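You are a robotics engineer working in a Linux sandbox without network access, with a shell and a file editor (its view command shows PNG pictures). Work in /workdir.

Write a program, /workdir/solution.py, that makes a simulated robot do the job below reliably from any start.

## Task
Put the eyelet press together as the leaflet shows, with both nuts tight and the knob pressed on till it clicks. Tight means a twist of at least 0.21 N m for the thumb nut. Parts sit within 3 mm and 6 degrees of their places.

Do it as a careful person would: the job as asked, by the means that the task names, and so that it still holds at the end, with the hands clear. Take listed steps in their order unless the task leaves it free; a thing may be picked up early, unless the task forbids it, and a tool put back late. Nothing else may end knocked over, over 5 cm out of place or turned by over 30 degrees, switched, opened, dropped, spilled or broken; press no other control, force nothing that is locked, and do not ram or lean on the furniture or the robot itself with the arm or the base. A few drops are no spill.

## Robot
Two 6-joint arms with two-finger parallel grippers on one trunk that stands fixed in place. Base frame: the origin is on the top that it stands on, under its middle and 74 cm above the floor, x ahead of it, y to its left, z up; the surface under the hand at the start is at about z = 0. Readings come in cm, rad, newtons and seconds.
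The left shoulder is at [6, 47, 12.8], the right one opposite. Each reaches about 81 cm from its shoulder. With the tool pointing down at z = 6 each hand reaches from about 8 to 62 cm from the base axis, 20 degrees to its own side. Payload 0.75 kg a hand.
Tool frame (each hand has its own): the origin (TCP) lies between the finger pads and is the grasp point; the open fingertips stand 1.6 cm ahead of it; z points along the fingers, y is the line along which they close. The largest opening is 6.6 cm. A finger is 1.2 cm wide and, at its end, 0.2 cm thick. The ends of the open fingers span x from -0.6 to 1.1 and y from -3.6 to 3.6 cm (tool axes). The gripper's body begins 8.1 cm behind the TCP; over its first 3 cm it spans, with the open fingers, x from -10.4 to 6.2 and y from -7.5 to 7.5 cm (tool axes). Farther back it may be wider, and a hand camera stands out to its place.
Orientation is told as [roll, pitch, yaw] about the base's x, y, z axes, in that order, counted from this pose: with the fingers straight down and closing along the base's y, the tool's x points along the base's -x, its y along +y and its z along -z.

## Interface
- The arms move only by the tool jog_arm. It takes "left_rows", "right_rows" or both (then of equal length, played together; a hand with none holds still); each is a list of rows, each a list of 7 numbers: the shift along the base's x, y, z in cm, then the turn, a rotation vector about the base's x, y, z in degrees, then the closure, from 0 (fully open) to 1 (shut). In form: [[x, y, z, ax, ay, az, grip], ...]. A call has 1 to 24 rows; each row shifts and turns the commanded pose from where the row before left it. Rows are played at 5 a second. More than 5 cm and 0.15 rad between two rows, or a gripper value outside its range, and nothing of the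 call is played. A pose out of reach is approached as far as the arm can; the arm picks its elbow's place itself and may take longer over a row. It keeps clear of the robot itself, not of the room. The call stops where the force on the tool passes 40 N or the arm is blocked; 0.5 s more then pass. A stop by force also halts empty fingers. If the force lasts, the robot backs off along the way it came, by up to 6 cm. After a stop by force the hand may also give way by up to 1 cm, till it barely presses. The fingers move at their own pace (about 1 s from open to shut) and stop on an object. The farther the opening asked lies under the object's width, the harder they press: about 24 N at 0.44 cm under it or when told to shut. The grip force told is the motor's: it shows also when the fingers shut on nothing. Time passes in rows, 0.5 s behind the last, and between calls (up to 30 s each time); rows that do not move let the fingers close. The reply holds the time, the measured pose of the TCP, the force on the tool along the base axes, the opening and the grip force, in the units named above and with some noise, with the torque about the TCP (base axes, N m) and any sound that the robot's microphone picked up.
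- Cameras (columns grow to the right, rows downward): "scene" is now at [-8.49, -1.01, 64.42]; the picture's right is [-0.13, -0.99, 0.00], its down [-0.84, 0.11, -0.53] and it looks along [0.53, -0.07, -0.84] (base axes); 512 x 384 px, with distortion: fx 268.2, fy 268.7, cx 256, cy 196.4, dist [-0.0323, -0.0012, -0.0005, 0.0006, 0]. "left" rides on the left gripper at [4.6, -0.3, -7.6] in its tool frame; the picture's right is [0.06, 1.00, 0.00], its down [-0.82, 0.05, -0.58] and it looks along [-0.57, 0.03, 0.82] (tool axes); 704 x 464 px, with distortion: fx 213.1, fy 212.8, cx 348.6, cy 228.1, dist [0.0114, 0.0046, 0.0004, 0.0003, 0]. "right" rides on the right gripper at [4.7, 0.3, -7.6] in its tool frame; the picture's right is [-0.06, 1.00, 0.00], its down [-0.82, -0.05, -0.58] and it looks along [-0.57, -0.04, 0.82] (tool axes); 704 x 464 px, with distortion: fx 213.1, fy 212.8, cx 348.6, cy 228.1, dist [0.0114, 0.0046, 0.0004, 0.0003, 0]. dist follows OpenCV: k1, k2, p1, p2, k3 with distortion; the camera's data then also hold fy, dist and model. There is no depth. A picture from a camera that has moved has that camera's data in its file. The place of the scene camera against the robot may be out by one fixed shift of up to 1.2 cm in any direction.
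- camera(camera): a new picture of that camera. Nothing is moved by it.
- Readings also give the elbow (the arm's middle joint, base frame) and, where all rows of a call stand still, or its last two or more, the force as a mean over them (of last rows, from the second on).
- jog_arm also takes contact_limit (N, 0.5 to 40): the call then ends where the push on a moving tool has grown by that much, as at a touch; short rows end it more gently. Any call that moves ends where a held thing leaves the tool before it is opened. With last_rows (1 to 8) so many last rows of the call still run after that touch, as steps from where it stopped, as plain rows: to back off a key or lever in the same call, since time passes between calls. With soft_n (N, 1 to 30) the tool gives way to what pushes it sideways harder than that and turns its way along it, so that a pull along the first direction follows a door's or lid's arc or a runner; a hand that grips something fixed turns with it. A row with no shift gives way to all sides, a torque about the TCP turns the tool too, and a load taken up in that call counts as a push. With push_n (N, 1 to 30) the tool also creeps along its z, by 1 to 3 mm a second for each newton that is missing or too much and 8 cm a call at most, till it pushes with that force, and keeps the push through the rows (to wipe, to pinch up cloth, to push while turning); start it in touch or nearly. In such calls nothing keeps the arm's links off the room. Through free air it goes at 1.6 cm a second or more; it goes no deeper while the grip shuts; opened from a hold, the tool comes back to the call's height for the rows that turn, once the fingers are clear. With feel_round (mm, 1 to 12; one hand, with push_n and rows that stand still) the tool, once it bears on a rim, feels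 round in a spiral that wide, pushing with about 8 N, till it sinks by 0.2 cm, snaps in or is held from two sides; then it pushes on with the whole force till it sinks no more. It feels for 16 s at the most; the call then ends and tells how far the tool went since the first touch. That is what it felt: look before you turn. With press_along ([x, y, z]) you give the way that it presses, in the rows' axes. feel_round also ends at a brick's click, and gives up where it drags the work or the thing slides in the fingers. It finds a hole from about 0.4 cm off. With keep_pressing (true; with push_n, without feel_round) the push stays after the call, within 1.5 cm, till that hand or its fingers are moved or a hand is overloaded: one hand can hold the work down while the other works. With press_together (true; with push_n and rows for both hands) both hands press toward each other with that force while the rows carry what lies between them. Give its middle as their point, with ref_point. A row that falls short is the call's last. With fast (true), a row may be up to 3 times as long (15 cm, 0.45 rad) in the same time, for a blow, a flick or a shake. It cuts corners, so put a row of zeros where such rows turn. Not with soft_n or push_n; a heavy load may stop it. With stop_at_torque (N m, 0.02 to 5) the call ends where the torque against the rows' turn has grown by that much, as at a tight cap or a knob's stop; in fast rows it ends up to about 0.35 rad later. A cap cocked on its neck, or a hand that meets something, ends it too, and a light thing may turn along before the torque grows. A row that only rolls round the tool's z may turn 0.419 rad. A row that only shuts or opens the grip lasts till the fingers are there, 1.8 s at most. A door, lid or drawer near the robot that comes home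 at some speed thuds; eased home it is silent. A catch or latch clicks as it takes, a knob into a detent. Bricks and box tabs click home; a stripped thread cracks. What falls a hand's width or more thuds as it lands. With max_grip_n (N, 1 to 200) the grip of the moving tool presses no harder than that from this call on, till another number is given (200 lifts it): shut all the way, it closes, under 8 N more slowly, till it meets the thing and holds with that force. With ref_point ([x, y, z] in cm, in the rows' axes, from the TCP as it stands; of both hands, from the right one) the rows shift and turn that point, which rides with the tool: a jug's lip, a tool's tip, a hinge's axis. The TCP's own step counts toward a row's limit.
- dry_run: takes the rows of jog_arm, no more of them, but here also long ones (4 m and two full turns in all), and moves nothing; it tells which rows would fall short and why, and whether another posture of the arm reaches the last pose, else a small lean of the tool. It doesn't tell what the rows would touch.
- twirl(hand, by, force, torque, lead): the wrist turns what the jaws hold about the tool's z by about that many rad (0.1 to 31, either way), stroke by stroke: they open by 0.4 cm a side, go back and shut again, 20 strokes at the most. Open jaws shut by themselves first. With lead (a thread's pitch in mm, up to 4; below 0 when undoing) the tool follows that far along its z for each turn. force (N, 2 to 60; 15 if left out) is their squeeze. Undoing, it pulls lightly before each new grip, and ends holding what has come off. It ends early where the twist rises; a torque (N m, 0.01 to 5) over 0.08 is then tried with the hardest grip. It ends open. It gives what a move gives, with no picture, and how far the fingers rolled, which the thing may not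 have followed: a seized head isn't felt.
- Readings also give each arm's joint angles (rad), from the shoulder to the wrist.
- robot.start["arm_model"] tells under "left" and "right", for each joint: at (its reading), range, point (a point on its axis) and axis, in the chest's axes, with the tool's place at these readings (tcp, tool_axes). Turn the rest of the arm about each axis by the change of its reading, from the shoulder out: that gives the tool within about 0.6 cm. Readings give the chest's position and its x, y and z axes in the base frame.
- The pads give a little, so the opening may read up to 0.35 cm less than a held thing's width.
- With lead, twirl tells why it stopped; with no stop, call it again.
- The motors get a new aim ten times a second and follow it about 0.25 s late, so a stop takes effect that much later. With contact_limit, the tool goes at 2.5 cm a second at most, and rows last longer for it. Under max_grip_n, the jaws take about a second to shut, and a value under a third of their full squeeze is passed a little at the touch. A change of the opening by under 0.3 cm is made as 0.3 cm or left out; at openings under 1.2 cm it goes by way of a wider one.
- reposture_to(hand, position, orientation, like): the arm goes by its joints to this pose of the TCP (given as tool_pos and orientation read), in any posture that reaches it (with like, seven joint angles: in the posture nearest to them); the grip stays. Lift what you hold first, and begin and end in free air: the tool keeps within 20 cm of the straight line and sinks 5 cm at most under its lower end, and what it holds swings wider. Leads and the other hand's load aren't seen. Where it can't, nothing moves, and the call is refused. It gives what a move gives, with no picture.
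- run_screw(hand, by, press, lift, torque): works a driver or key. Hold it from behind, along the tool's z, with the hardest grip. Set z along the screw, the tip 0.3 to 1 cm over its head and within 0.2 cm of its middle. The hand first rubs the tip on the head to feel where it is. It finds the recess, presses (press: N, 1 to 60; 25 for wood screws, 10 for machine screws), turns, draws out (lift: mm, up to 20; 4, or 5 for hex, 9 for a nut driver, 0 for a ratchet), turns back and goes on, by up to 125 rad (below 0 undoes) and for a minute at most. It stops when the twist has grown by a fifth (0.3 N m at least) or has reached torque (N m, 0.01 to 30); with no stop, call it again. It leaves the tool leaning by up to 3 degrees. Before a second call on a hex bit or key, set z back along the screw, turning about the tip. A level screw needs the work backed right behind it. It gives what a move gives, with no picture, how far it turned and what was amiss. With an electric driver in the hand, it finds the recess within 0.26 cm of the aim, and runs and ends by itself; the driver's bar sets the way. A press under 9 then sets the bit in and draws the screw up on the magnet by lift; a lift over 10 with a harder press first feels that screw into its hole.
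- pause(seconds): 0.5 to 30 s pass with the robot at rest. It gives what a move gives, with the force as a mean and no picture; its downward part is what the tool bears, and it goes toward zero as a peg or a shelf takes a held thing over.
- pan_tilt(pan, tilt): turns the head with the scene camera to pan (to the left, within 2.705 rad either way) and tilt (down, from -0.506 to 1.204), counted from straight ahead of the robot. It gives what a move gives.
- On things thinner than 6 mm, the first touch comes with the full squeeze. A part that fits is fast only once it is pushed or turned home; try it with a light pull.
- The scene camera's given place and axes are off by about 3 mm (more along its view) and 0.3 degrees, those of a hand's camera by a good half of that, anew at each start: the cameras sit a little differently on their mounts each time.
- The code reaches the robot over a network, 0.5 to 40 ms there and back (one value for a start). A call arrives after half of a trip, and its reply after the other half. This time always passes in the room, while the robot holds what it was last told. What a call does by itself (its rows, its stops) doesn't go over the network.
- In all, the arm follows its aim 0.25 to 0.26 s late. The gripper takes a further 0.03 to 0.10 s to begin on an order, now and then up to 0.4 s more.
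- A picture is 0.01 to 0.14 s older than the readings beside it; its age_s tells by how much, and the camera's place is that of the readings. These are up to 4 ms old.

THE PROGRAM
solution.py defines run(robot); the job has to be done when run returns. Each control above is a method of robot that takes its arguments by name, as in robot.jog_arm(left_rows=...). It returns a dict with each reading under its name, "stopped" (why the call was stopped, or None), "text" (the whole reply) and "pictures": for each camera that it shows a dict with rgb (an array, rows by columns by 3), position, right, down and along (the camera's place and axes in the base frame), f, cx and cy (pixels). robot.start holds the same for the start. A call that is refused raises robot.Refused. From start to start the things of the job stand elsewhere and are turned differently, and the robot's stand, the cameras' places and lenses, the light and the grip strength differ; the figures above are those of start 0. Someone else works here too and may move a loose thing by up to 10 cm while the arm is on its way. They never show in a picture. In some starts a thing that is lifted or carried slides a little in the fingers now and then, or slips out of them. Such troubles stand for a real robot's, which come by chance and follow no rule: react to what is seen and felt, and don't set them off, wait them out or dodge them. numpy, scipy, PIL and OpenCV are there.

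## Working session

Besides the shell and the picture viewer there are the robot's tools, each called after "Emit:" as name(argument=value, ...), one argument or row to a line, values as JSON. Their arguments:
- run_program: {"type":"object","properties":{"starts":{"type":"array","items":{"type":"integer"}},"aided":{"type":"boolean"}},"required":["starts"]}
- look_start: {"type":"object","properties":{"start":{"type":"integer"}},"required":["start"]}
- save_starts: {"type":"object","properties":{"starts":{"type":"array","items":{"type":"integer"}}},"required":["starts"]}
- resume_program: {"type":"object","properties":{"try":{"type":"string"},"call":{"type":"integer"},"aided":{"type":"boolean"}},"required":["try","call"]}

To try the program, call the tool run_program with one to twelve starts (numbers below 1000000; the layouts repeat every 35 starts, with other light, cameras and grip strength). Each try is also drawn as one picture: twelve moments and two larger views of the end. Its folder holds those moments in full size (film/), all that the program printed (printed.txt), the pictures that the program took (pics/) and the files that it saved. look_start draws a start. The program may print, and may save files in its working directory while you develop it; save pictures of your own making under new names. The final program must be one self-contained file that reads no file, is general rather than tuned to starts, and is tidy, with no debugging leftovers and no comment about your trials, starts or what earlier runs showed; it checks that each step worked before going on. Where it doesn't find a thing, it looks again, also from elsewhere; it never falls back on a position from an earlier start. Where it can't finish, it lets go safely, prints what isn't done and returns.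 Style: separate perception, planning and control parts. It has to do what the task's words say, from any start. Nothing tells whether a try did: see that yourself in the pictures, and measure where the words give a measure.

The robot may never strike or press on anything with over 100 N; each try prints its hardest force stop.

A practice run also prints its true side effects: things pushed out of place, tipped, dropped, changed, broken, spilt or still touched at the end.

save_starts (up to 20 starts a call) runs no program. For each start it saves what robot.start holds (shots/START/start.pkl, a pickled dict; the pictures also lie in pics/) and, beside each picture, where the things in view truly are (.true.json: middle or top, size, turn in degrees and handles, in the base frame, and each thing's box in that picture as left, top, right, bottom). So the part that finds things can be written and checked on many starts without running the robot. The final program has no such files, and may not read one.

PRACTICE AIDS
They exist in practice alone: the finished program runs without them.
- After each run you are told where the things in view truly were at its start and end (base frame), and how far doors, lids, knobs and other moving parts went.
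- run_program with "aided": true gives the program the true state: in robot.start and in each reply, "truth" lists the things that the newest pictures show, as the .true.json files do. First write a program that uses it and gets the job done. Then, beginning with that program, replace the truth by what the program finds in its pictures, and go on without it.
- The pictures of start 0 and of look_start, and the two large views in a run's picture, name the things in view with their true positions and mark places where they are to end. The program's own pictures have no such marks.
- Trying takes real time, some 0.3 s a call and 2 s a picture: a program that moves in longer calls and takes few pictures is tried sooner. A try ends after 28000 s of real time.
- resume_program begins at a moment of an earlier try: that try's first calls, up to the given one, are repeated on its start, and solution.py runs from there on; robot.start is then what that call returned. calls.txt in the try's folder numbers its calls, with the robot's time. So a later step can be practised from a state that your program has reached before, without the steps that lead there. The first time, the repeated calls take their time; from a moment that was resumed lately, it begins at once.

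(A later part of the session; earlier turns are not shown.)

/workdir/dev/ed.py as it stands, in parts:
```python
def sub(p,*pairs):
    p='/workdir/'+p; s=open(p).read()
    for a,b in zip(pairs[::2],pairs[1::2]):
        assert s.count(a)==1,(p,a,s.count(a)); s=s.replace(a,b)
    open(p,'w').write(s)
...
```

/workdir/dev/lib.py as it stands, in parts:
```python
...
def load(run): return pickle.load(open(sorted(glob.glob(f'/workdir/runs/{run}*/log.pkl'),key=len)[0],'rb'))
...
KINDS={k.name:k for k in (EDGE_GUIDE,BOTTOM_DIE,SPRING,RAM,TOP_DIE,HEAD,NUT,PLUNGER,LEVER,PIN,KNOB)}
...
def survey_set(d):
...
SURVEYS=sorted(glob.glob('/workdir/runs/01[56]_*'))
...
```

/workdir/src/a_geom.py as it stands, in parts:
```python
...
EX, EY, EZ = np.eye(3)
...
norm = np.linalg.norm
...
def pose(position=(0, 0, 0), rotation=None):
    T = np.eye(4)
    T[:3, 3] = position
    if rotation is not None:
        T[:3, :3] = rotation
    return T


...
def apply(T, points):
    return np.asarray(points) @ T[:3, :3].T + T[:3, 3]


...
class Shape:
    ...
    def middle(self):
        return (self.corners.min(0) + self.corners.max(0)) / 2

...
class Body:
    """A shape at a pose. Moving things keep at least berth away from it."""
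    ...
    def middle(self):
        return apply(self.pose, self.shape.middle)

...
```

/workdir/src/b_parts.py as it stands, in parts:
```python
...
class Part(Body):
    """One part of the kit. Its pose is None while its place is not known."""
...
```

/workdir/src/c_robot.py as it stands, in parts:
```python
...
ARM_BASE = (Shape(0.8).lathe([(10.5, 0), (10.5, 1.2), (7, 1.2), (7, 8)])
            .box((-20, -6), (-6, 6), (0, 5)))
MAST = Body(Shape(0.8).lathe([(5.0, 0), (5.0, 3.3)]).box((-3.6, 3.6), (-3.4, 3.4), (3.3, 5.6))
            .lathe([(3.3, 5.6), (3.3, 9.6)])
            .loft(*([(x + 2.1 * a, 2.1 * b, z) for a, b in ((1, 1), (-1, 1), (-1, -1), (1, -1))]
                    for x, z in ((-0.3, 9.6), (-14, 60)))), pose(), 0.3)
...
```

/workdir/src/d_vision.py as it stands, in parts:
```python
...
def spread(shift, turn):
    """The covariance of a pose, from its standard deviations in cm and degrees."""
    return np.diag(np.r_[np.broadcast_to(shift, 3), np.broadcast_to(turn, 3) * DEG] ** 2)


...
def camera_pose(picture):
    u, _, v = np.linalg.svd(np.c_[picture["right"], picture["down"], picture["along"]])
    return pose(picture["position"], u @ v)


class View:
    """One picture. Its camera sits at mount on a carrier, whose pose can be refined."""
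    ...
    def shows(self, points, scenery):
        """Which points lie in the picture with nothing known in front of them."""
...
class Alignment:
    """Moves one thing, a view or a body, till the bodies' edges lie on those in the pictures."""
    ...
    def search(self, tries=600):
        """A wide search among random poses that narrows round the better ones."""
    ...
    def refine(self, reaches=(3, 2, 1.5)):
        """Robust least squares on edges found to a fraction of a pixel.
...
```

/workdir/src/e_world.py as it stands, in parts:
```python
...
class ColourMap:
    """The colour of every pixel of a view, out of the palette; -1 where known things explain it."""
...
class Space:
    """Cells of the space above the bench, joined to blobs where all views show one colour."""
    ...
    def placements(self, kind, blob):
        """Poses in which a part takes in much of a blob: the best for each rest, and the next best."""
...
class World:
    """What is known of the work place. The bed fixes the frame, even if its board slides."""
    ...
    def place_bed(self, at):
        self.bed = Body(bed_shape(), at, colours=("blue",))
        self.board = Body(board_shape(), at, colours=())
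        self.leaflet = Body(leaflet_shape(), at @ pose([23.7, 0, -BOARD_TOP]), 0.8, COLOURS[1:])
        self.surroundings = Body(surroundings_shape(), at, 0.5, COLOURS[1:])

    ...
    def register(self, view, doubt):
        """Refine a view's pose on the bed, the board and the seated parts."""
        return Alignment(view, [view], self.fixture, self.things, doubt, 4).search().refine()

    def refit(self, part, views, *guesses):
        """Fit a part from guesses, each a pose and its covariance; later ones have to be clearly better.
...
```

```bash
cd /workdir && cat dev/x9.py dev/aid.py dev/wrap.py dev/lib.py dev/t33.py mk.py tr.sh dev/ed.py; ls dev; ls | head -50
```

```text
def _search(c,part):
    for a in c.arms: c.park(a)
    c.robot.camera(camera='scene'); th=list(_P.truth)
    for a in c.arms: c.look(a); th+=[t for t in _P.truth if not any(u['name']==t['name'] and norm(np.array(u['centre'])-t['centre'])<1 for u in th)]
    for k in KINDS.values():
        ts=[t for t in th if t['name']==k.name and not any(p.kind is k and norm(p.middle-t['centre'])<1.4 for p in c.world.seated)]; ps=[p for p in c.world.parts if p.kind is k and p not in c.world.seated]
        for p,t in zip(ps,ts):
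            R=rot(EZ*(t['yaw']+90)*DEG)@tipped(-t['tilt']); p.pose=pose(np.array(t['centre'])-R@k.shape.middle,R)
Cell.search=_search
Assembler.ATTEMPTS=3
def run(robot):
    c=begin(robot); A=Assembler(c)
    for st in LEAFLET[len(c.world.seated):]: A.do(st)
    for a in c.arms: c.park(a)
KINDS={k.name:k for k in (EDGE_GUIDE,BOTTOM_DIE,SPRING,RAM,TOP_DIE,HEAD,NUT,PLUNGER,LEVER,PIN,KNOB)}
def aided_world(w,th):
    bd=[t for t in th if t['name']=='bottom die'][0]['centre']; B=pose([bd[0]-3,bd[1]-16,.9])
    w.place_bed(B); w.leaflet=Body(leaflet_shape(),B@pose([23.5,0,-.9]),0.8)
    for t in th:
        if t['name'] in KINDS:
            k=KINDS[t['name']]; p=next(p for p in w.parts if p.kind is k and p.pose is None)
            R=rot(EZ*(t['yaw']+90)*DEG)@tipped(-t['tilt']); p.pose=pose(np.array(t['centre'])-R@k.shape.middle,R)
def restore(c,st):
    w=c.world; w.place_bed(st['bed']); w.leaflet=Body(leaflet_shape(),st['leaflet'],0.8)
    for p,T in zip(w.parts,st['parts']): p.pose=T
    for i in st['seated']: w.fix(w.parts[i])
    for a,d in zip(c.arms,st['arms']):
        a.deviation.state,a.deviation.covariance=d['state'].copy(),d['cov'].copy()
        for k in ('mount','read_mount','command','trim','closure'): setattr(a,k,d[k])
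def begin(robot):
    c=Cell(robot)
    if RESUME:
        restore(c,RESUME)
        for a in c.arms: a._take_picture()
        return c
    aided_world(c.world,robot.start['truth'])
    for a in c.arms: a.take_command(); a.calibrate_camera()
    for a in c.arms: c.park(a)
    for a in c.arms:
        for x,y in ((-10,20),(10,20)):
            c.travel(a,pose(apply(c.world.bed.pose,[x,y*a.side,20.5]),rot(-EZ*80*DEG*a.side)@rot(-EY*10*DEG)@POINTING_DOWN)); c.look(a)
    return c
def tell(c,name,arm=None):
    for a in ([arm] if arm else c.arms): c.look(a)
    say('TRUTH',[(t['centre'],t['tilt'],t['yaw']) for t in _P.truth if t['name']==name])


# ---------------------------------------------------------------- development only
import pickle as _pickle, time as _time, traceback as _tb
class _Proxy:
    def __init__(s, robot):
        s._r = robot; s.Refused = robot.Refused; s.start = robot.start; s.log = [dict(call='start', kw={}, r=s._pack(robot.start), t=_time.time())]; s.n = 0; s.truth = robot.start.get('truth'); s.pics = {}
    def _pack(s, r):
        r = dict(r)
        if r.get('pictures'):
            r['pictures'] = {k: {**p, 'rgb': cv2.imencode('.jpg', p['rgb'][..., ::-1], [cv2.IMWRITE_JPEG_QUALITY, 96, cv2.IMWRITE_JPEG_SAMPLING_FACTOR, cv2.IMWRITE_JPEG_SAMPLING_FACTOR_444])[1], 'jpg': 1} for k, p in r['pictures'].items()}
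        return r
    def __getattr__(s, name):
        f = getattr(s._r, name)
        def g(**kw):
            t = _time.time(); s.n += 1
            r = f(**kw); s.log.append(dict(call=name, n=s.n, kw=kw, r=s._pack(r), t=t, dt=_time.time() - t))
            for p in (r.get('pictures') or {}).values(): p['n'] = s.n
            if r.get('truth'): s.truth = r['truth']; _moved(s.truth)
            extra = [l for l in r.get('text', '').split('\n') if l and not l.startswith(('left_', 'right_', 'time_s', 'chest', 'head pan', 'truth', 'left joints allow', 'right joints allow'))]
            if extra and name != 'camera': say('   >', name, ' | '.join(extra)[:400])
            return r
        return g
_LAST = {}
def _moved(th):
    held = [a.held.kind.name for a in _C[0].arms if a.held] if _C else []
    for t in th:
        c = np.array(t.get('centre') or t.get('top')); old = _LAST.setdefault(t['name'], []); n = 2 if t['name'] in ('thumb nut', 'return spring') else 1
        if t['name'] not in [s.kind.name for s in LEAFLET] + ['press bed', 'press kit board', 'press leaflet']: continue
        d = [norm(c - o['centre']) for o in old]
        if len(old) < n and min(d, default=9) > 1.5: old.append(t); continue
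        i = int(np.argmin(d))
        if n == 2 and d[i] > .6 and len(old) == 2:
            same = [k for k in range(2) if any(u is not t and u['name'] == t['name'] and norm(np.array(u['centre']) - old[k]['centre']) < .6 for u in th)]
            if same: i = 1 - same[0]
        if (d[i] > .45 or abs(t['tilt'] - old[i]['tilt']) > 8):
            if t['name'] not in held: say('   TRUTH', t['name'], old[i]['centre'], '->', t['centre'], t['tilt'], t['yaw'])
            old[i] = t
_P = None; _T = open('trace.txt', 'w')
def say(*a): print(_P.n if _P else 0, *a, file=_T, flush=True)
def note(tag, **k):
    if _P: _P.log.append(dict(call='note', tag=tag, n=_P.n, **k))
def _g(d): return '[%5.1f %5.1f %5.1f mm %4.1f %4.1f %4.1f]' % (*(d[:3] * 10), *(d[3:] / DEG))
def _patch(cls, name):
    def deco(f):
        old = getattr(cls, name); setattr(cls, name, lambda s, *a, **k: f(old, s, *a, **k))
    return deco
_C = []
def _state():
    c = _C[0]; w = c.world
    return dict(bed=w.bed and w.bed.pose, leaflet=w.leaflet and w.leaflet.pose, parts=[p.pose for p in w.parts], seated=[w.parts.index(p) for p in w.seated],
                arms=[dict(pose=a.pose, opening=a.opening, held=a.held and w.parts.index(a.held), state=a.deviation.state.copy(), cov=a.deviation.covariance.copy(), mount=a.mount, read_mount=a.read_mount, command=a.command, trim=a.trim.copy(), closure=a.closure) for a in c.arms])
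@_patch(Cell, '__init__')
def _(old, s, *a): old(s, *a); _C[:] = [s]
@_patch(View, '__init__')
def _(old, s, picture, *a): old(s, picture, *a); s.n = picture.get('n', 0)
@_patch(World, 'register')
def _(old, s, view, *a, **k):
    T = view.pose; fit = old(s, view, *a, **k); say('      register', _g(gap(T, view.pose)), '%.2f' % fit.agreement, sum(map(len, fit.outlines)))
    note('view', pic=view.n, pose=view.pose, before=T, mount=view.mount, state=_state()); return fit
@_patch(Alignment, 'refine')
def _(old, s, *a, **k):
    old(s, *a, **k)
    if isinstance(s.mover, Part) and _R: say('        try', _g(gap(s.start, s.mover.pose)), '%.2f' % s.agreement)
    return s
_R = []
@_patch(World, 'refit')
def _(old, s, part, views, *a, **k):
    T = part.pose; _R[:] = a[1:]; r = old(s, part, views, *a, **k); _R.clear(); say('     refit', part.kind.name, _g(gap(T, part.nearest_twin(part.pose, T))), '%.2f' % r, 'at', _g(gap(pose(), part.nearest_twin(inv(s.bed.pose) @ part.pose, pose()))), [v.n for v in views])
    note('refit', part=s.parts.index(part) if part in s.parts else None, pics=[v.n for v in views], before=T, state=_state()); return r
_F = []
@_patch(Arm, '_jog')
def _(old, s, *a, **k):
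    old(s, *a, **k)
    if _F: _F.append(_F[0]())
def _traced(name):
    @_patch(Arm, name)
    def _(old, s, goal, d, *a, **k):
        point = s.load.pose[:3, 3] if s.load else PAD
        B = np.eye(3) if abs(d[2]) > .99 else swing(EZ, -d); f = lambda: '%.0f,%.0f,%.0f' % tuple((apply(s.pose, point) - apply(goal, point)) @ B * 100 + .0); _F[:] = [f]
        try: return old(s, goal, d, *a, **k)
        finally: say('    ' + name, ' '.join(_F[1:]), '|', '%.1f %.1f %.1f' % tuple(gap(goal, s.pose)[3:] / DEG), 'F', *[e for e in _P.log if e['call'] == 'jog_arm'][-1]['r'][s.name + '_ft_force']); _F.clear()
_traced('aim'); _traced('slide')
@_patch(Arm, 'follow')
def _(old, s, path): old(s, path); say('       follow', s.name, len(path), _g(gap(path[-1], s.pose)))
@_patch(Arm, 'set_opening')
def _(old, s, o, *a, **k):
    n = _P.n; old(s, o, *a, **k)
    if _P.n > n: say('    opening', s.name, '%.2f -> %.2f' % (o, s.opening))
@_patch(Mishap, '__init__')
def _(old, s, *a): Exception.__init__(s, *a); say('!! MISHAP', *a)
@_patch(Assembler, 'do')
def _(old, s, step, *a):
    say('STEP', LEAFLET.index(step), step.kind.name, 'real %.0f' % (_time.time() - _P.log[0]['t'])); note('step', i=LEAFLET.index(step), state=_state()); return old(s, step, *a)
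@_patch(Handler, 'plan')
def _(old, s, *a, **k):
    t = _time.time(); m = old(s, *a, **k); L = s.arms[m.hand].linkage
    f = lambda T: '%s lean %2.0f az %4.0f q5 %4.0f' % (T[:3, 3].round(1), angle_between(T[:3, 2], -EZ) / DEG, np.arctan2(T[1, 2], T[0, 2]) / DEG, L.joints(T)[5] / DEG)
    say('  plan', 'LR'[m.hand], m.grasp.cost, '|', f(m.take), '|', f(m.leave), type(m.target).__name__, '%.1fs' % (_time.time() - t)); return m
@_patch(Assembler, 'stroke')
def _(old, s, arm, tool, *a):
    r = old(s, arm, tool, *a); say('   stroke', np.array(r[0]), r[1], gap(tool, arm.pose)[:3]); return r
_run = run
def run(robot):
    global _P
    _P = _Proxy(robot); _moved(_P.truth or []); t0 = _time.time()
    np.set_printoptions(precision=2, suppress=True, linewidth=200)
    try: _run(_P)
    except Exception: print(_tb.format_exc().split('\n')[-2]); say(_tb.format_exc())
    finally:
        say('END real %.0f s, in calls %.0f s' % (_time.time() - t0, sum(e.get('dt', 0) for e in _P.log)))
        if _C: note('end', state=_state())
        _pickle.dump(_P.log, open('log.pkl', 'wb'))
import glob,pickle,json,time,sys,os
for _f in sorted(glob.glob('/workdir/src/[a-y]_*.py')): exec(compile(open(_f).read(),_f,'exec'))
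from PIL import Image
from scipy.spatial.transform import Rotation as Rot
np.set_printoptions(precision=2,suppress=True,linewidth=200)
def tp(r,h): return pose(r[h+'_tool_pos'],Rot.from_euler('xyz',r[h+'_orientation']).as_matrix()@POINTING_DOWN)
def draw(view,bodies,scenery=(),sc=2,crop=None,at=None,flip=True):
    im=cv2.resize(view.rgb,None,fx=sc,fy=sc,interpolation=cv2.INTER_CUBIC)
    for k,b in enumerate(bodies):
        o=Outline(view,[b],list(bodies)+list(scenery),max(1.5,6/sc))
        if not len(o): continue
        for p in (o.in_picture()[0]+0.5)*sc-0.5: cv2.circle(im,(int(round(p[0])),int(round(p[1]))),1 if sc>1.6 else 0,(255,0,255) if k==0 else (0,255,0),-1)
    if crop:
        c=view.project(bodies[0].middle if at is None else at)*sc; im=cv2.getRectSubPix(im,crop,(float(c[0]),float(c[1])))
    return np.ascontiguousarray(im[::-1,::-1]) if flip and view.size[0]==704 else im
def label(im,t):
    im=np.ascontiguousarray(im); cv2.putText(im,t,(3,14),0,.5,(0,0,0),3); cv2.putText(im,t,(3,14),0,.5,(255,255,0),1); return im
def sheet(ims,cols,name='a'):
    h=max(i.shape[0] for i in ims); w=max(i.shape[1] for i in ims); M=np.zeros((h*((len(ims)+cols-1)//cols),w*min(cols,len(ims)),3),np.uint8)
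    for k,i in enumerate(ims): M[h*(k//cols):h*(k//cols)+i.shape[0],w*(k%cols):w*(k%cols)+i.shape[1]]=i
    Image.fromarray(M).save(f'/workdir/view/{name}.png')
def load(run): return pickle.load(open(sorted(glob.glob(f'/workdir/runs/{run}*/log.pkl'),key=len)[0],'rb'))
def unpic(e):
    p=dict(next(iter(e['r']['pictures'].values()))); p['rgb']=cv2.imdecode(p['rgb'],-1); return p
KINDS={k.name:k for k in (EDGE_GUIDE,BOTTOM_DIE,SPRING,RAM,TOP_DIE,HEAD,NUT,PLUNGER,LEVER,PIN,KNOB)}
LK=[Linkage(1),Linkage(-1)]
def survey_set(d):
    log=pickle.load(open(d+'/log.pkl','rb')); s=int(d.split('start')[1]); views=[]
    for e in log:
        if e['call']=='camera': last=e
        if e.get('tag')=='bed': B=e['pose']; sc=unpic(last)
        if e.get('tag')=='view':
            i=int(e['arm']=='right'); bod=[LK[k].bodies(*e['arms'][k]) for k in (0,1)]
            v=View(unpic(last),e['pose'],e['mount'],bod[i][:2]+bod[i][4:]+bod[1-i]+[MAST]); v.name=e['arm']; views.append(v)
    th=json.load(open(f'/workdir/shots/{s%35}/pics/000_scene.true.json'))['things']; bd=[t for t in th if t['name']=='bottom die'][0]['centre']; W=B@inv(pose([bd[0]-3,bd[1]-16,.9]))
    truth=[(KINDS[t['name']],apply(W,t['centre']),t['tilt'],t['yaw']) for t in th if t['name'] in KINDS]
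    return s,B,sc,views,truth
SURVEYS=sorted(glob.glob('/workdir/runs/01[56]_*'))
def unpic(e):
    p=dict(next(iter(e['r']['pictures'].values()))); p['rgb']=cv2.imdecode(p['rgb'],-1)
    if p.get('jpg'): p['rgb']=np.ascontiguousarray(p['rgb'][...,::-1])
    return p
def world_of(st):
    w=World(); w.place_bed(st['bed']); w.leaflet=Body(leaflet_shape(),st['leaflet'],1.5)
    for p,T in zip(w.parts,st['parts']): p.pose=T
    w.seated=[w.parts[i] for i in st['seated']]; return w
def view_of(log,n):
    c=next(e for e in log if e['call']=='camera' and e['n']==n); e=[e for e in log if e.get('tag')=='view' and e['pic']==n][-1]; i=int(c['kw']['camera']=='right')
    bod=[LK[k].bodies(e['pose'] if k==i else a['pose'],a['opening']) for k,a in enumerate(e['state']['arms'])]
    v=View(unpic(c),e['pose'],e['mount'],bod[i][:2]+bod[i][4:]+bod[1-i]+[MAST]); v.n=n; return v
def best_q(r,h):
    L=LK[h=='right']; T=tp(r,h); q=np.delete(r[h+'_joint angles'],2)*([-1,1,1,-1,1,-1] if h=='left' else 1); J=L.jacobian(q); W=np.r_[np.full(3,1/.007),np.full(9,1/.0006)]
    A=np.vstack([J,np.eye(6)])*W[:,None]; b=np.r_[gap(L.tool(q),T),np.zeros(6)]*W; d=np.linalg.lstsq(A,b,rcond=None)[0]; best_q.res=b-A@d; return q+d
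def plot(series,name='a',H=220,Wd=1000,sc=None):
    im=np.full((H*len(series),Wd,3),255,np.uint8)
    for k,S in enumerate(series):
        lo,hi=min(np.min(s) for s in S),max(np.max(s) for s in S); cv2.putText(im,'%.1f .. %.1f'%(lo,hi),(3,k*H+14),0,.45,(0,0,0)); cv2.line(im,(0,k*H),(Wd,k*H),(0,0,0)); Y=lambda v:k*H+H-8-(v-lo)/(hi-lo+1e-9)*(H-16)
        if lo<0<hi: cv2.line(im,(0,int(Y(0))),(Wd,int(Y(0))),(190,190,190))
        for v,c in zip(S,((255,0,0),(0,0,255),(0,160,0),(200,0,200),(0,180,180))):
            P=np.c_[10+np.arange(len(v))*(Wd-20)/len(v),Y(np.array(v))].astype(np.int32); cv2.polylines(im,[P],False,c,1,cv2.LINE_AA)
            for p in P: cv2.circle(im,tuple(p),2,c,-1)
    sheet([im],1,name)
def motion(run,h):
    log=load(run); C=tp(log[0]['r'],h); out=[]
    for e in log:
        if e['call']=='jog_arm' and h+'_rows' in e['kw']:
            Cs=[]
            for r in e['kw'][h+'_rows']: C=nudged(C,np.r_[r[:3],np.array(r[3:6])*DEG]); Cs.append(C)
            out.append((Cs,best_q(e['r'],h),best_q.res,e))
        if e['call']=='reposture_to' and e['kw']['hand']==h:
            C=tp({h+'_tool_pos':e['kw']['position'],h+'_orientation':e['kw']['orientation']},h); out.append(([C],best_q(e['r'],h),best_q.res,e))
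    return out
exec(open('/workdir/dev/lib.py').read())
for d in SURVEYS[int(sys.argv[1])::2]:
    s,B,sc,views,truth=survey_set(d); w=World(); w.place_bed(B); t=time.time()
    v=View(sc,camera_pose(sc),pose(),[]); f=w.register(v,spread(.7,.3)); views.append(v)
    fl=Alignment(w.leaflet,views[-1:],[w.leaflet],[],spread((1,4,.05),(.1,.1,2))).search().refine()
    scn=w.things+[w.surroundings,MAST]+[Body(ARM_BASE,pose([6,y,0])) for y in (47,-47)]
    maps=[ColourMap(v,w.board,scn) for v in views]; S=Space(maps,w.bed,scn); out=[]; used=set(); P=[apply(S.frame,b*.5) for _,b in S.blobs]
    for k,c,ti,y in truth:
        near=[i for i,p in enumerate(P) if norm((p-c)[:,:2],axis=1).min()<2 and S.blobs[i][0] in k.colours]; used|=set(near); out.append(k.name.split()[-1][:3]+':'+'+'.join('%d(%.1f)'%(len(P[i]),norm((P[i].mean(0)-c)[:2])) for i in near))
    print(s,'%.0fs %.2f %.2f'%(time.time()-t,f.agreement,fl.agreement),(inv(B)@w.leaflet.pose)[:2,3],' '.join(out),'|',' '.join('%s%d@%d,%d'%(S.blobs[i][0][:2],len(p),*p.mean(0)[:2]) for i,p in enumerate(P) if i not in used))
"""mk.py EXPERIMENT [RUN STEP|end]: build solution.py for development"""
import sys,glob,pickle,numpy as np
src=''.join(open(f).read() for f in sorted(glob.glob('/workdir/src/[a-y]_*.py')))
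res='None'
if len(sys.argv)>2:
    log=pickle.load(open(sorted(glob.glob(f'/workdir/runs/{sys.argv[2]}*/log.pkl'),key=len)[0],'rb'))
    e=[e for e in log if (e.get('tag')=='step' and str(e['i'])==sys.argv[3]) or e.get('tag')==sys.argv[3]][0]; print('resume after call',e['n'])
    def r(x):
        if isinstance(x,np.ndarray): return 'np.array(%r)'%x.tolist()
        if isinstance(x,dict): return '{'+','.join('%r:%s'%(k,r(v)) for k,v in x.items())+'}'
        if isinstance(x,list): return '['+','.join(map(r,x))+']'
        return repr(x)
    res=r(e['state'])
x='' if sys.argv[1]=='-' else '\nRESUME='+res+'\n'+open('/workdir/dev/aid.py').read()+''.join(open(f'/workdir/dev/{n}.py').read() for n in sys.argv[1].split(','))
open('/workdir/solution.py','w').write(src+x+open('/workdir/dev/wrap.py').read())
#!/bin/bash
# tr.sh RUN [from to]
grep -v "follow\|register\|  try" $(ls -d /workdir/runs/$1 /workdir/runs/$1* 2>/dev/null | head -1)/trace.txt | awk -v a=${2:-0} -v b=${3:-99999} '$1+0>=a && $1+0<=b && $1 ~ /^[0-9]+$/ || /Error/' | sed 's/  */ /g' | cut -c1-${W:-300}
def sub(p,*pairs):
    p='/workdir/'+p; s=open(p).read()
    for a,b in zip(pairs[::2],pairs[1::2]):
        assert s.count(a)==1,(p,a,s.count(a)); s=s.replace(a,b)
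    open(p,'w').write(s)
def span(p,a,b,new):
    p='/workdir/'+p; s=open(p).read(); i=s.index(a); j=s.index(b,i+1) if b else len(s); open(p,'w').write(s[:i]+new+s[j:])
aid.py
calib.py
ed.py
fit0.py
lib.py
mont.py
old_geom.py
shapes0.py
survey.py
survey2.py
t1.py
t10.py
t11.py
t12.py
t13.py
t14.py
t15.py
t16.py
t17.py
t18.py
t19.py
t2.py
t20.py
t21.py
t22.py
t23.py
t24.py
t25.py
t26.py
t27.py
t28.py
t29.py
t3.py
t30.py
t31.py
t32.py
t33.py
t4.py
t5.py
t6.py
t7.py
t8.py
t9.py
wrap.py
x1.py
x10.py
x11.py
x12.py
x2.py
x3.py
x4.py
x5.py
x6.py
x7.py
x8.py
x9.py
x_lib.py
dev
mk.py
pics
runs
shots
show.py
solution.py
src
start0
tr.sh
trace.txt
view
```

```bash
cd /workdir && cat dev/x7.py dev/t30.py show.py; ls runs | tail -40; cat shots/0/pics/000_scene.true.json | head -c 2500
```

```text
def down(p,yaw,tilt=0): return pose(p,rot(EZ*yaw*DEG)@rot(-EY*tilt*DEG)@POINTING_DOWN)
def run(robot):
    arms=[Arm(robot,'left'),Arm(robot,'right')]
    for a in arms: a.calibrate_camera()
    things=[TABLE,MAST,Body(Shape(2).box((10,40),(-16,10),(0,15.7)),pose())]
    def go(a,T):
        o=arms[a is arms[0]]; p=Router(a.linkage,Obstacles(things+o.bodies+a.bodies[-1:]),a.opening,None).route(a.pose,T)
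        if p is None: print('no route',a.name,T[:3,3]); return False
        a.follow(p); note('arrive',arm=a.name,goal=T,pose=a.pose,q=a.q,lags=a.lags.copy()); return True
    for a in arms: go(a,down([20,a.side*50,24],-a.side*45))
    robot.pan_tilt(pan=0,tilt=1.05)
    pic=robot.camera(camera='scene')['pictures']['scene']; v=View(pic,camera_pose(pic),pose(),arms[0].bodies+arms[1].bodies)
    r,g,b=np.moveaxis(v.image+5,2,0); n,_,stats,cent=cv2.connectedComponentsWithStats(((b>1.35*r)&(b>1.15*g)).astype(np.uint8)); best=(0,None)
    for s,c in list(zip(stats,cent))[1:]:
        if s[4]>300:
            bed=Body(bed_shape(),pose(v.on_level(c,3.1)-2.2*EZ)); best=max(best,(Alignment(bed,[v],[bed],[],spread((1.5,1.5,.6),(.3,.3,5))).search().refine().agreement,bed),key=lambda t:t[0])
    bed=best[1]; print(best[0],bed.pose[:3,3],yaw_of(bed.pose)); bed.pose=pose([*bed.pose[:2,3],.9],rot(EZ*yaw_of(bed.pose))); board=Body(board_shape(),bed.pose)
    things[2:]=[bed,board,Body(leaflet_shape(),bed.pose@pose([23,0,-.9]),1.5)]; note('bed',pose=bed.pose)
    for a,spots in zip(arms,([(-10,36),(12,36),(12,20),(-10,20),(-8,6)],[(-12,-36),(12,-36),(12,-20),(10,-4),(-10,-4),(-10,-20)])):
        for x,y in spots:
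            T=down(apply(bed.pose,[x,y,20.5]),-a.side*80,10 if abs(y)>10 else 20)
            if a.linkage.strain(T)==np.inf: print('unreachable',x,y); continue
            if go(a,T):
                v=a.view(arms[a is arms[0]]); f=Alignment(v,[v],[bed,board],[],a.deviation.doubt(a.q),5).search().refine(); d=gap(a.pose,v.pose)
                a.deviation.learn(a.q,v.pose,f.information); note('view',arm=a.name,pose=v.pose,mount=v.mount,d=d,agreement=f.agreement,arms=[(b.pose,b.opening) for b in arms])
        go(a,down([20,a.side*50,24],-a.side*45))
exec(open('/workdir/dev/lib.py').read())
ims=[]
for a in sys.argv[1:]:
    st,name=a.split(':')
    d=[d for d in SURVEYS if d.endswith('start'+st)][0]
    s,B,sc,views,truth=survey_set(d); c=[t[1] for t in truth if name in t[0].name][0]
    for v in sorted([v for v in views if v.shows(c[None],[])[0]],key=lambda v:norm(v.eye-c))[:3]:
        ims.append(label(draw(v,[Body(board_shape(),B)],[],3,(500,400),c),a))
sheet(ims,3)
"""show.py RUN N [N..] [RUN2 N..] [-r] [-zZOOM]: overlay of the refit noted at call N (or of picture N)"""
exec(open('/workdir/dev/lib.py').read())
ims=[]; raw='-r' in sys.argv; z=[float(a[2:]) for a in sys.argv if a.startswith('-z')]; z=z[0] if z else 1
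for a in [a for a in sys.argv[1:] if a[0]!='-']:
    if a[0]=='0' or '_' in a: log=load(a); continue
    n=int(a); E=[e for e in log if e.get('tag')=='refit' and e['n']==n and e['part'] is not None]
    if E and '-f' not in sys.argv:
        e=E[-1]; w=world_of(e['state']); p=w.parts[e['part']]
        for k in e['pics']:
            v=view_of(log,k); sc=z*min(6,110/(213*max(p.shape.radius,2.2)/norm(v.eye-p.middle))*(1.4 if p.shape.radius>4 else 1))
            ims.append(label(draw(v,[] if raw else [p]+[b for b in w.fixture if b is not p],w.things,sc,(400,330),p.middle),str(k)))
    else:
        e=[e for e in log if e.get('tag')=='view' and e['pic']==n][-1]; w=world_of(e['state']); ims.append(label(draw(view_of(log,n),[] if raw else w.things,[],z),str(n)))
sheet(ims,2 if len(ims) in(2,4) or ims[0].shape[1]>600 else 3)
016_start18
016_start2
016_start24
016_start26
016_start31
016_start33
016_start34
016_start4
016_start7
017_start0
017_start1
017_start2
018_start0
019_start0
020_start0
020_start1
021_start0
022_start0
023_start0
023_start8
024_start0
024_start8
025_start0
026_start0
027_start0
028_start0
029_start0
030_start0
031_start1
031_start12
031_start14
031_start17
031_start2
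031_start26
031_start30
031_start34
031_start4
031_start5
031_start7
031_start9
{"time_s": 0.0, "things": [{"name": "bottom die", "centre": [27.0, 13.0, 5.2], "size": [2.8, 2.8, 3.4], "yaw": -90.0, "tilt": 0, "foot_top_z": [3.5, 6.9], "box": [176, 201, 188, 213]}, {"name": "edge guide", "centre": [15.3, 32.3, 1.8], "size": [8.4, 1.4, 1.8], "yaw": -54.0, "tilt": 0, "foot_top_z": [0.9, 2.7], "box": [85, 252, 122, 282]}, {"name": "return spring", "centre": [21.7, 14.9, 3.2], "size": [2.3, 2.3, 4.6], "yaw": 108.0, "tilt": 0, "foot_top_z": [0.9, 5.5], "box": [170, 223, 183, 239]}, {"name": "return spring", "centre": [8.5, 18.6, 2.3], "size": [2.3, 2.3, 4.6], "yaw": 45.0, "tilt": 0, "foot_top_z": [0.0, 4.6], "box": [151, 281, 167, 295]}, {"name": "ram bar", "centre": [41.3, 28.5, 1.7], "size": [16.4, 3.2, 1.6], "yaw": -64.0, "tilt": 0, "foot_top_z": [0.9, 2.5], "box": [102, 160, 161, 196]}, {"name": "top die", "centre": [30.9, 33.9, 3.2], "size": [2.4, 2.4, 4.6], "yaw": 144.0, "tilt": 0, "foot_top_z": [0.9, 5.5], "box": [96, 200, 111, 214]}, {"name": "press head", "centre": [27.9, -40.6, 4.0], "size": [16.4, 4.2, 6.2], "yaw": 79.0, "tilt": 0, "foot_top_z": [0.9, 7.1], "box": [348, 171, 411, 198]}, {"name": "plunger", "centre": [29.8, 28.9, 3.4], "size": [2.1, 2.1, 5.0], "yaw": 144.0, "tilt": 0, "foot_top_z": [0.9, 5.9], "box": [115, 201, 126, 214]}, {"name": "cam lever", "centre": [36.1, -3.3, 5.5], "size": [4.0, 2.5, 9.2], "yaw": 162.0, "tilt": 0, "foot_top_z": [0.9, 10.1], "box": [237, 160, 248, 186]}, {"name": "pivot pin", "centre": [28.6, -29.0, 3.1], "size": [1.6, 1.6, 6.5], "yaw": -92.0, "tilt": 117, "foot_top_z": [0.9, 5.3], "box": [336, 176, 344, 201]}, {"name": "thumb nut", "centre": [15.4, -26.5, 1.7], "size": [2.8, 2.8, 1.5], "yaw": 1.0, "tilt": 0, "foot_top_z": [0.9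, 2.4], "box": [337, 230, 350, 242]}, {"name": "thumb nut", "centre": [7.7, -24.0, 0.8], "size": [2.8, 2.8, 1.5], "yaw": -30.0, "tilt": 0, "foot_top_z": [0.0, 1.5], "box": [336, 262, 349, 275]}, {"name": "lever knob", "centre": [7.1, -31.8, 1.8], "size": [3.0, 3.0, 3.6], "yaw": 28.0, "tilt": 0, "foot_top_z": [0.0, 3.6], "box": [369, 258, 384, 272]}, {"name": "packing card", "centre": [52.5, 74.8, 6.4], "size": [16.0, 11.0, 0.2], "yaw": 0.0, "tilt": 89, "foot_top_z": [0.9, 11.9], "box": [-11, 139, -1, 153]}, {"name": "roll of pouch cloth", "centre": [50.4, -75.0, 4.2], "size": [9.6, 60.8, 8.4], "yaw": -180.0, "tilt": 0, "foot_top_z": [0.0, 8.4], "box": [360, 94, 524, 146]}, {"name": "packing card", "centre": [52.5, 78.4, 6.4], "size": [16.0, 11.0, 0.2], "yaw": 0.0, "ti
```

View /workdir/start0/pics/000_scene.png

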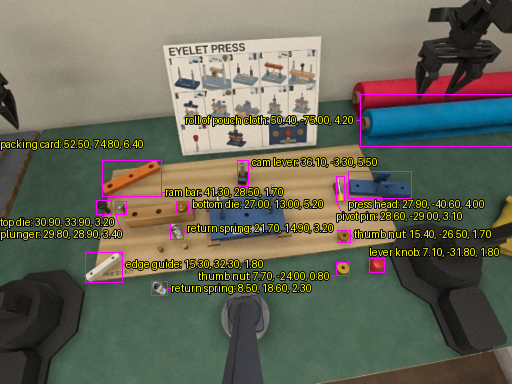

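```bash
cd /workdir && python3 - <<'E'
exec(open('dev/ed.py').read())
sub('src/e_world.py','colours=("blue",))','colours=("blue", "grey"))')
E
cat > dev/t34.py <<'E'
exec(open('/workdir/dev/lib.py').read())
for d in SURVEYS[int(sys.argv[1])::2]:
    s,B,sc,views,truth=survey_set(d); w=World(); w.place_bed(B); t=time.time()
    v=View(sc,camera_pose(sc),pose(),[]); f=w.register(v,spread(.7,.3)); views.append(v)
    fl=Alignment(w.leaflet,views[-1:],[w.leaflet],[],spread((1,4,.05),(.1,.1,2))).search().refine()
    scn=w.things+[w.surroundings,MAST]+[Body(ARM_BASE,pose([6,y,0])) for y in (47,-47)]
    maps=[ColourMap(v,w.board,scn) for v in views]; S=Space(maps,w.bed,scn); t1=time.time(); R=[]
    for bi,(col,blob) in enumerate(S.blobs):
        for k in KINDS.values():
            if col not in k.colours: continue
            for share,at in S.placements(k,blob):
                p=Part(k,at); ag=0
                if share>.2:
                    near=sorted([v for v in views if v.shows(p.middle[None]+EZ,scn)[0]],key=lambda v:norm(v.eye-p.middle))[:4]
                    ag=w.refit(p,near,(at,spread((.35,.35,.25),(4,4,8))))
                R.append(dict(blob=bi,n=len(blob),col=col,kind=k.name,share=share,at=at,pose=p.pose,ag=ag))
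    pickle.dump(R,open(f'/tmp/inv{s}.pkl','wb')); print(s,'%.0f %.0f s'%(t1-t,time.time()-t1),len(R),sum(r['ag']>0 for r in R),flush=True)
E
python3 dev/t34.py 0 & python3 dev/t34.py 1; wait
cat > dev/t35.py <<'E'
exec(open('/workdir/dev/lib.py').read())
for d in SURVEYS:
    s,B,sc,views,truth=survey_set(d); R=pickle.load(open(f'/tmp/inv{s}.pkl','rb')); out=[]
    for r in R: r['mid']=apply(r['pose'],KINDS[r['kind']].shape.middle)
    for k,c,ti,y in truth:
        ok=[r for r in R if r['kind']==k.name and norm(r['mid']-c)<.5]; b=max(ok,key=lambda r:r['ag']) if ok else None
        bad=[r for r in R if (r['kind']==k.name or norm(r['mid']-c)<2.5) and not any(kk.name==r['kind'] and norm(r['mid']-cc)<.5 for kk,cc,_,_ in truth)]; x=max(bad,key=lambda r:r['ag']) if bad else None
        out.append(k.name.split()[-1][:3]+(':%.0f/%.0f'%(b['ag']*100,b['share']*100) if b else ':---')+('<%s%.0f/%.0f'%(x['kind'].split()[-1][:3],x['ag']*100,x['share']*100) if x and (not b or x['ag']>b['ag']-.1) else ''))
    print(s,' '.join(out))
E
python3 dev/t35.py
```

```text
9 27 19 s 431 250
1 27 21 s 427 251
12 26 17 s 393 202
13 27 19 s 421 218
18 26 18 s 413 219
2 25 19 s 418 264
24 24 20 s 438 239
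26 27 17 s 261 191
31 26 19 s 409 249
33 26 16 s 402 216
34 27 19 s 502 260
4 27 18 s 392 252
7 13 18 s 462 266
9 die:80/62<nut76/66 gui:83/73 spr:64/44<plu75/75 spr:68/71<plu77/83 bar:93/87 die:77/38<die70/85 hea:82/90<hea79/79 plu:78/25<plu77/83 lev:84/33 pin:---<pin60/82 nut:88/79 nut:90/54 kno:82/82
1 die:84/72<nut79/78 gui:88/67 spr:67/76<plu77/89 spr:56/64<pin66/75 bar:93/74 die:80/40<die70/89 hea:83/85<hea82/78 plu:73/50<plu77/89 lev:85/33 pin:79/26 nut:86/81<nut79/78 nut:91/63 kno:87/86
12 die:76/57<nut75/58 gui:79/55 spr:52/65<plu73/83 spr:53/64<plu66/83 bar:87/67 die:78/36 hea:75/88<hea76/79 plu:68/25<plu73/83 lev:76/38 pin:---<nut57/27 nut:90/55 nut:87/75 kno:82/74
13 die:77/57<nut76/62 gui:70/66 spr:---<plu66/86 spr:43/72<gui58/54 bar:80/84 die:61/38<die58/86 hea:63/91<hea62/80 plu:60/25<plu66/86 lev:55/42<die50/61 pin:73/33 nut:81/48<nut76/62 nut:75/60<nut76/62 kno:66/80
18 die:81/57<nut79/62 gui:77/68 spr:63/66<die70/71 spr:59/75<plu72/86 bar:91/74 die:81/26 hea:68/80<hea59/79 plu:69/31<plu72/86 lev:76/33 pin:68/26<pin64/94 nut:87/72<nut79/62 nut:81/74<nut79/62 kno:81/77
2 die:84/61<nut77/62 gui:86/66 spr:70/45<plu77/67 spr:64/69<plu79/86 bar:94/66 die:79/40<die75/62 hea:71/91<hea72/80 plu:69/22<plu79/86 lev:76/38 pin:---<pin62/59 nut:87/69 nut:89/71 kno:76/74
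24 die:82/58<nut77/63 gui:91/46 spr:60/72<plu66/83 spr:68/76<plu78/89 bar:91/81 die:83/29<die76/83 hea:81/91<hea81/78 plu:69/25<plu78/89 lev:68/21 pin:---<pin66/74 nut:87/67 nut:91/72 kno:84/78
26 die:80/68<nut75/72 gui:92/72 spr:65/70<plu76/86 spr:66/64<die75/70 bar:92/57 die:79/44<die75/70 hea:78/89<hea72/83 plu:0/17<plu76/86 lev:---<pin58/32 pin:---<pin65/75 nut:91/74 nut:87/68 kno:83/85
31 die:77/64<nut75/67 gui:85/80 spr:52/64<plu67/89 spr:49/74<plu68/86 bar:87/94 die:75/24 hea:70/82 plu:64/33<plu68/86 lev:---<plu59/28 pin:61/39<pin63/89 nut:51/56<nut75/67 nut:84/55<nut75/67 kno:81/76
33 die:77/62<nut75/66 gui:84/49 spr:58/70<plu67/89 spr:59/72<plu75/86 bar:89/78 die:---<die67/84 hea:73/95<hea68/81 plu:61/31<plu75/86 lev:81/33 pin:49/20<pin58/86 nut:85/78<nut75/66 nut:77/75<nut75/66 kno:81/77
34 die:78/57<nut74/62 gui:82/75 spr:59/56<plu69/78 spr:61/74<plu71/83 bar:94/64 die:79/42 hea:75/89<hea72/76 plu:72/28<plu71/83 lev:75/33 pin:58/34<pin55/20 nut:83/69<nut74/62 nut:81/64<nut74/62 kno:79/83
4 die:83/68<nut75/72 gui:88/52 spr:64/49<plu76/72 spr:63/84<plu75/92 bar:96/59 die:79/28<die73/64 hea:80/92<hea79/82 plu:66/67<plu76/72 lev:79/47 pin:---<pin64/61 nut:87/69 nut:91/70 kno:83/85
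7 die:83/67<nut77/74 gui:94/60 spr:69/66<plu74/81 spr:64/71<plu81/86 bar:94/80 die:86/26 hea:84/87<hea81/79 plu:71/42<plu81/86 lev:83/32 pin:64/20<pin62/75 nut:87/75 nut:79/81<nut77/74 kno:86/78
```

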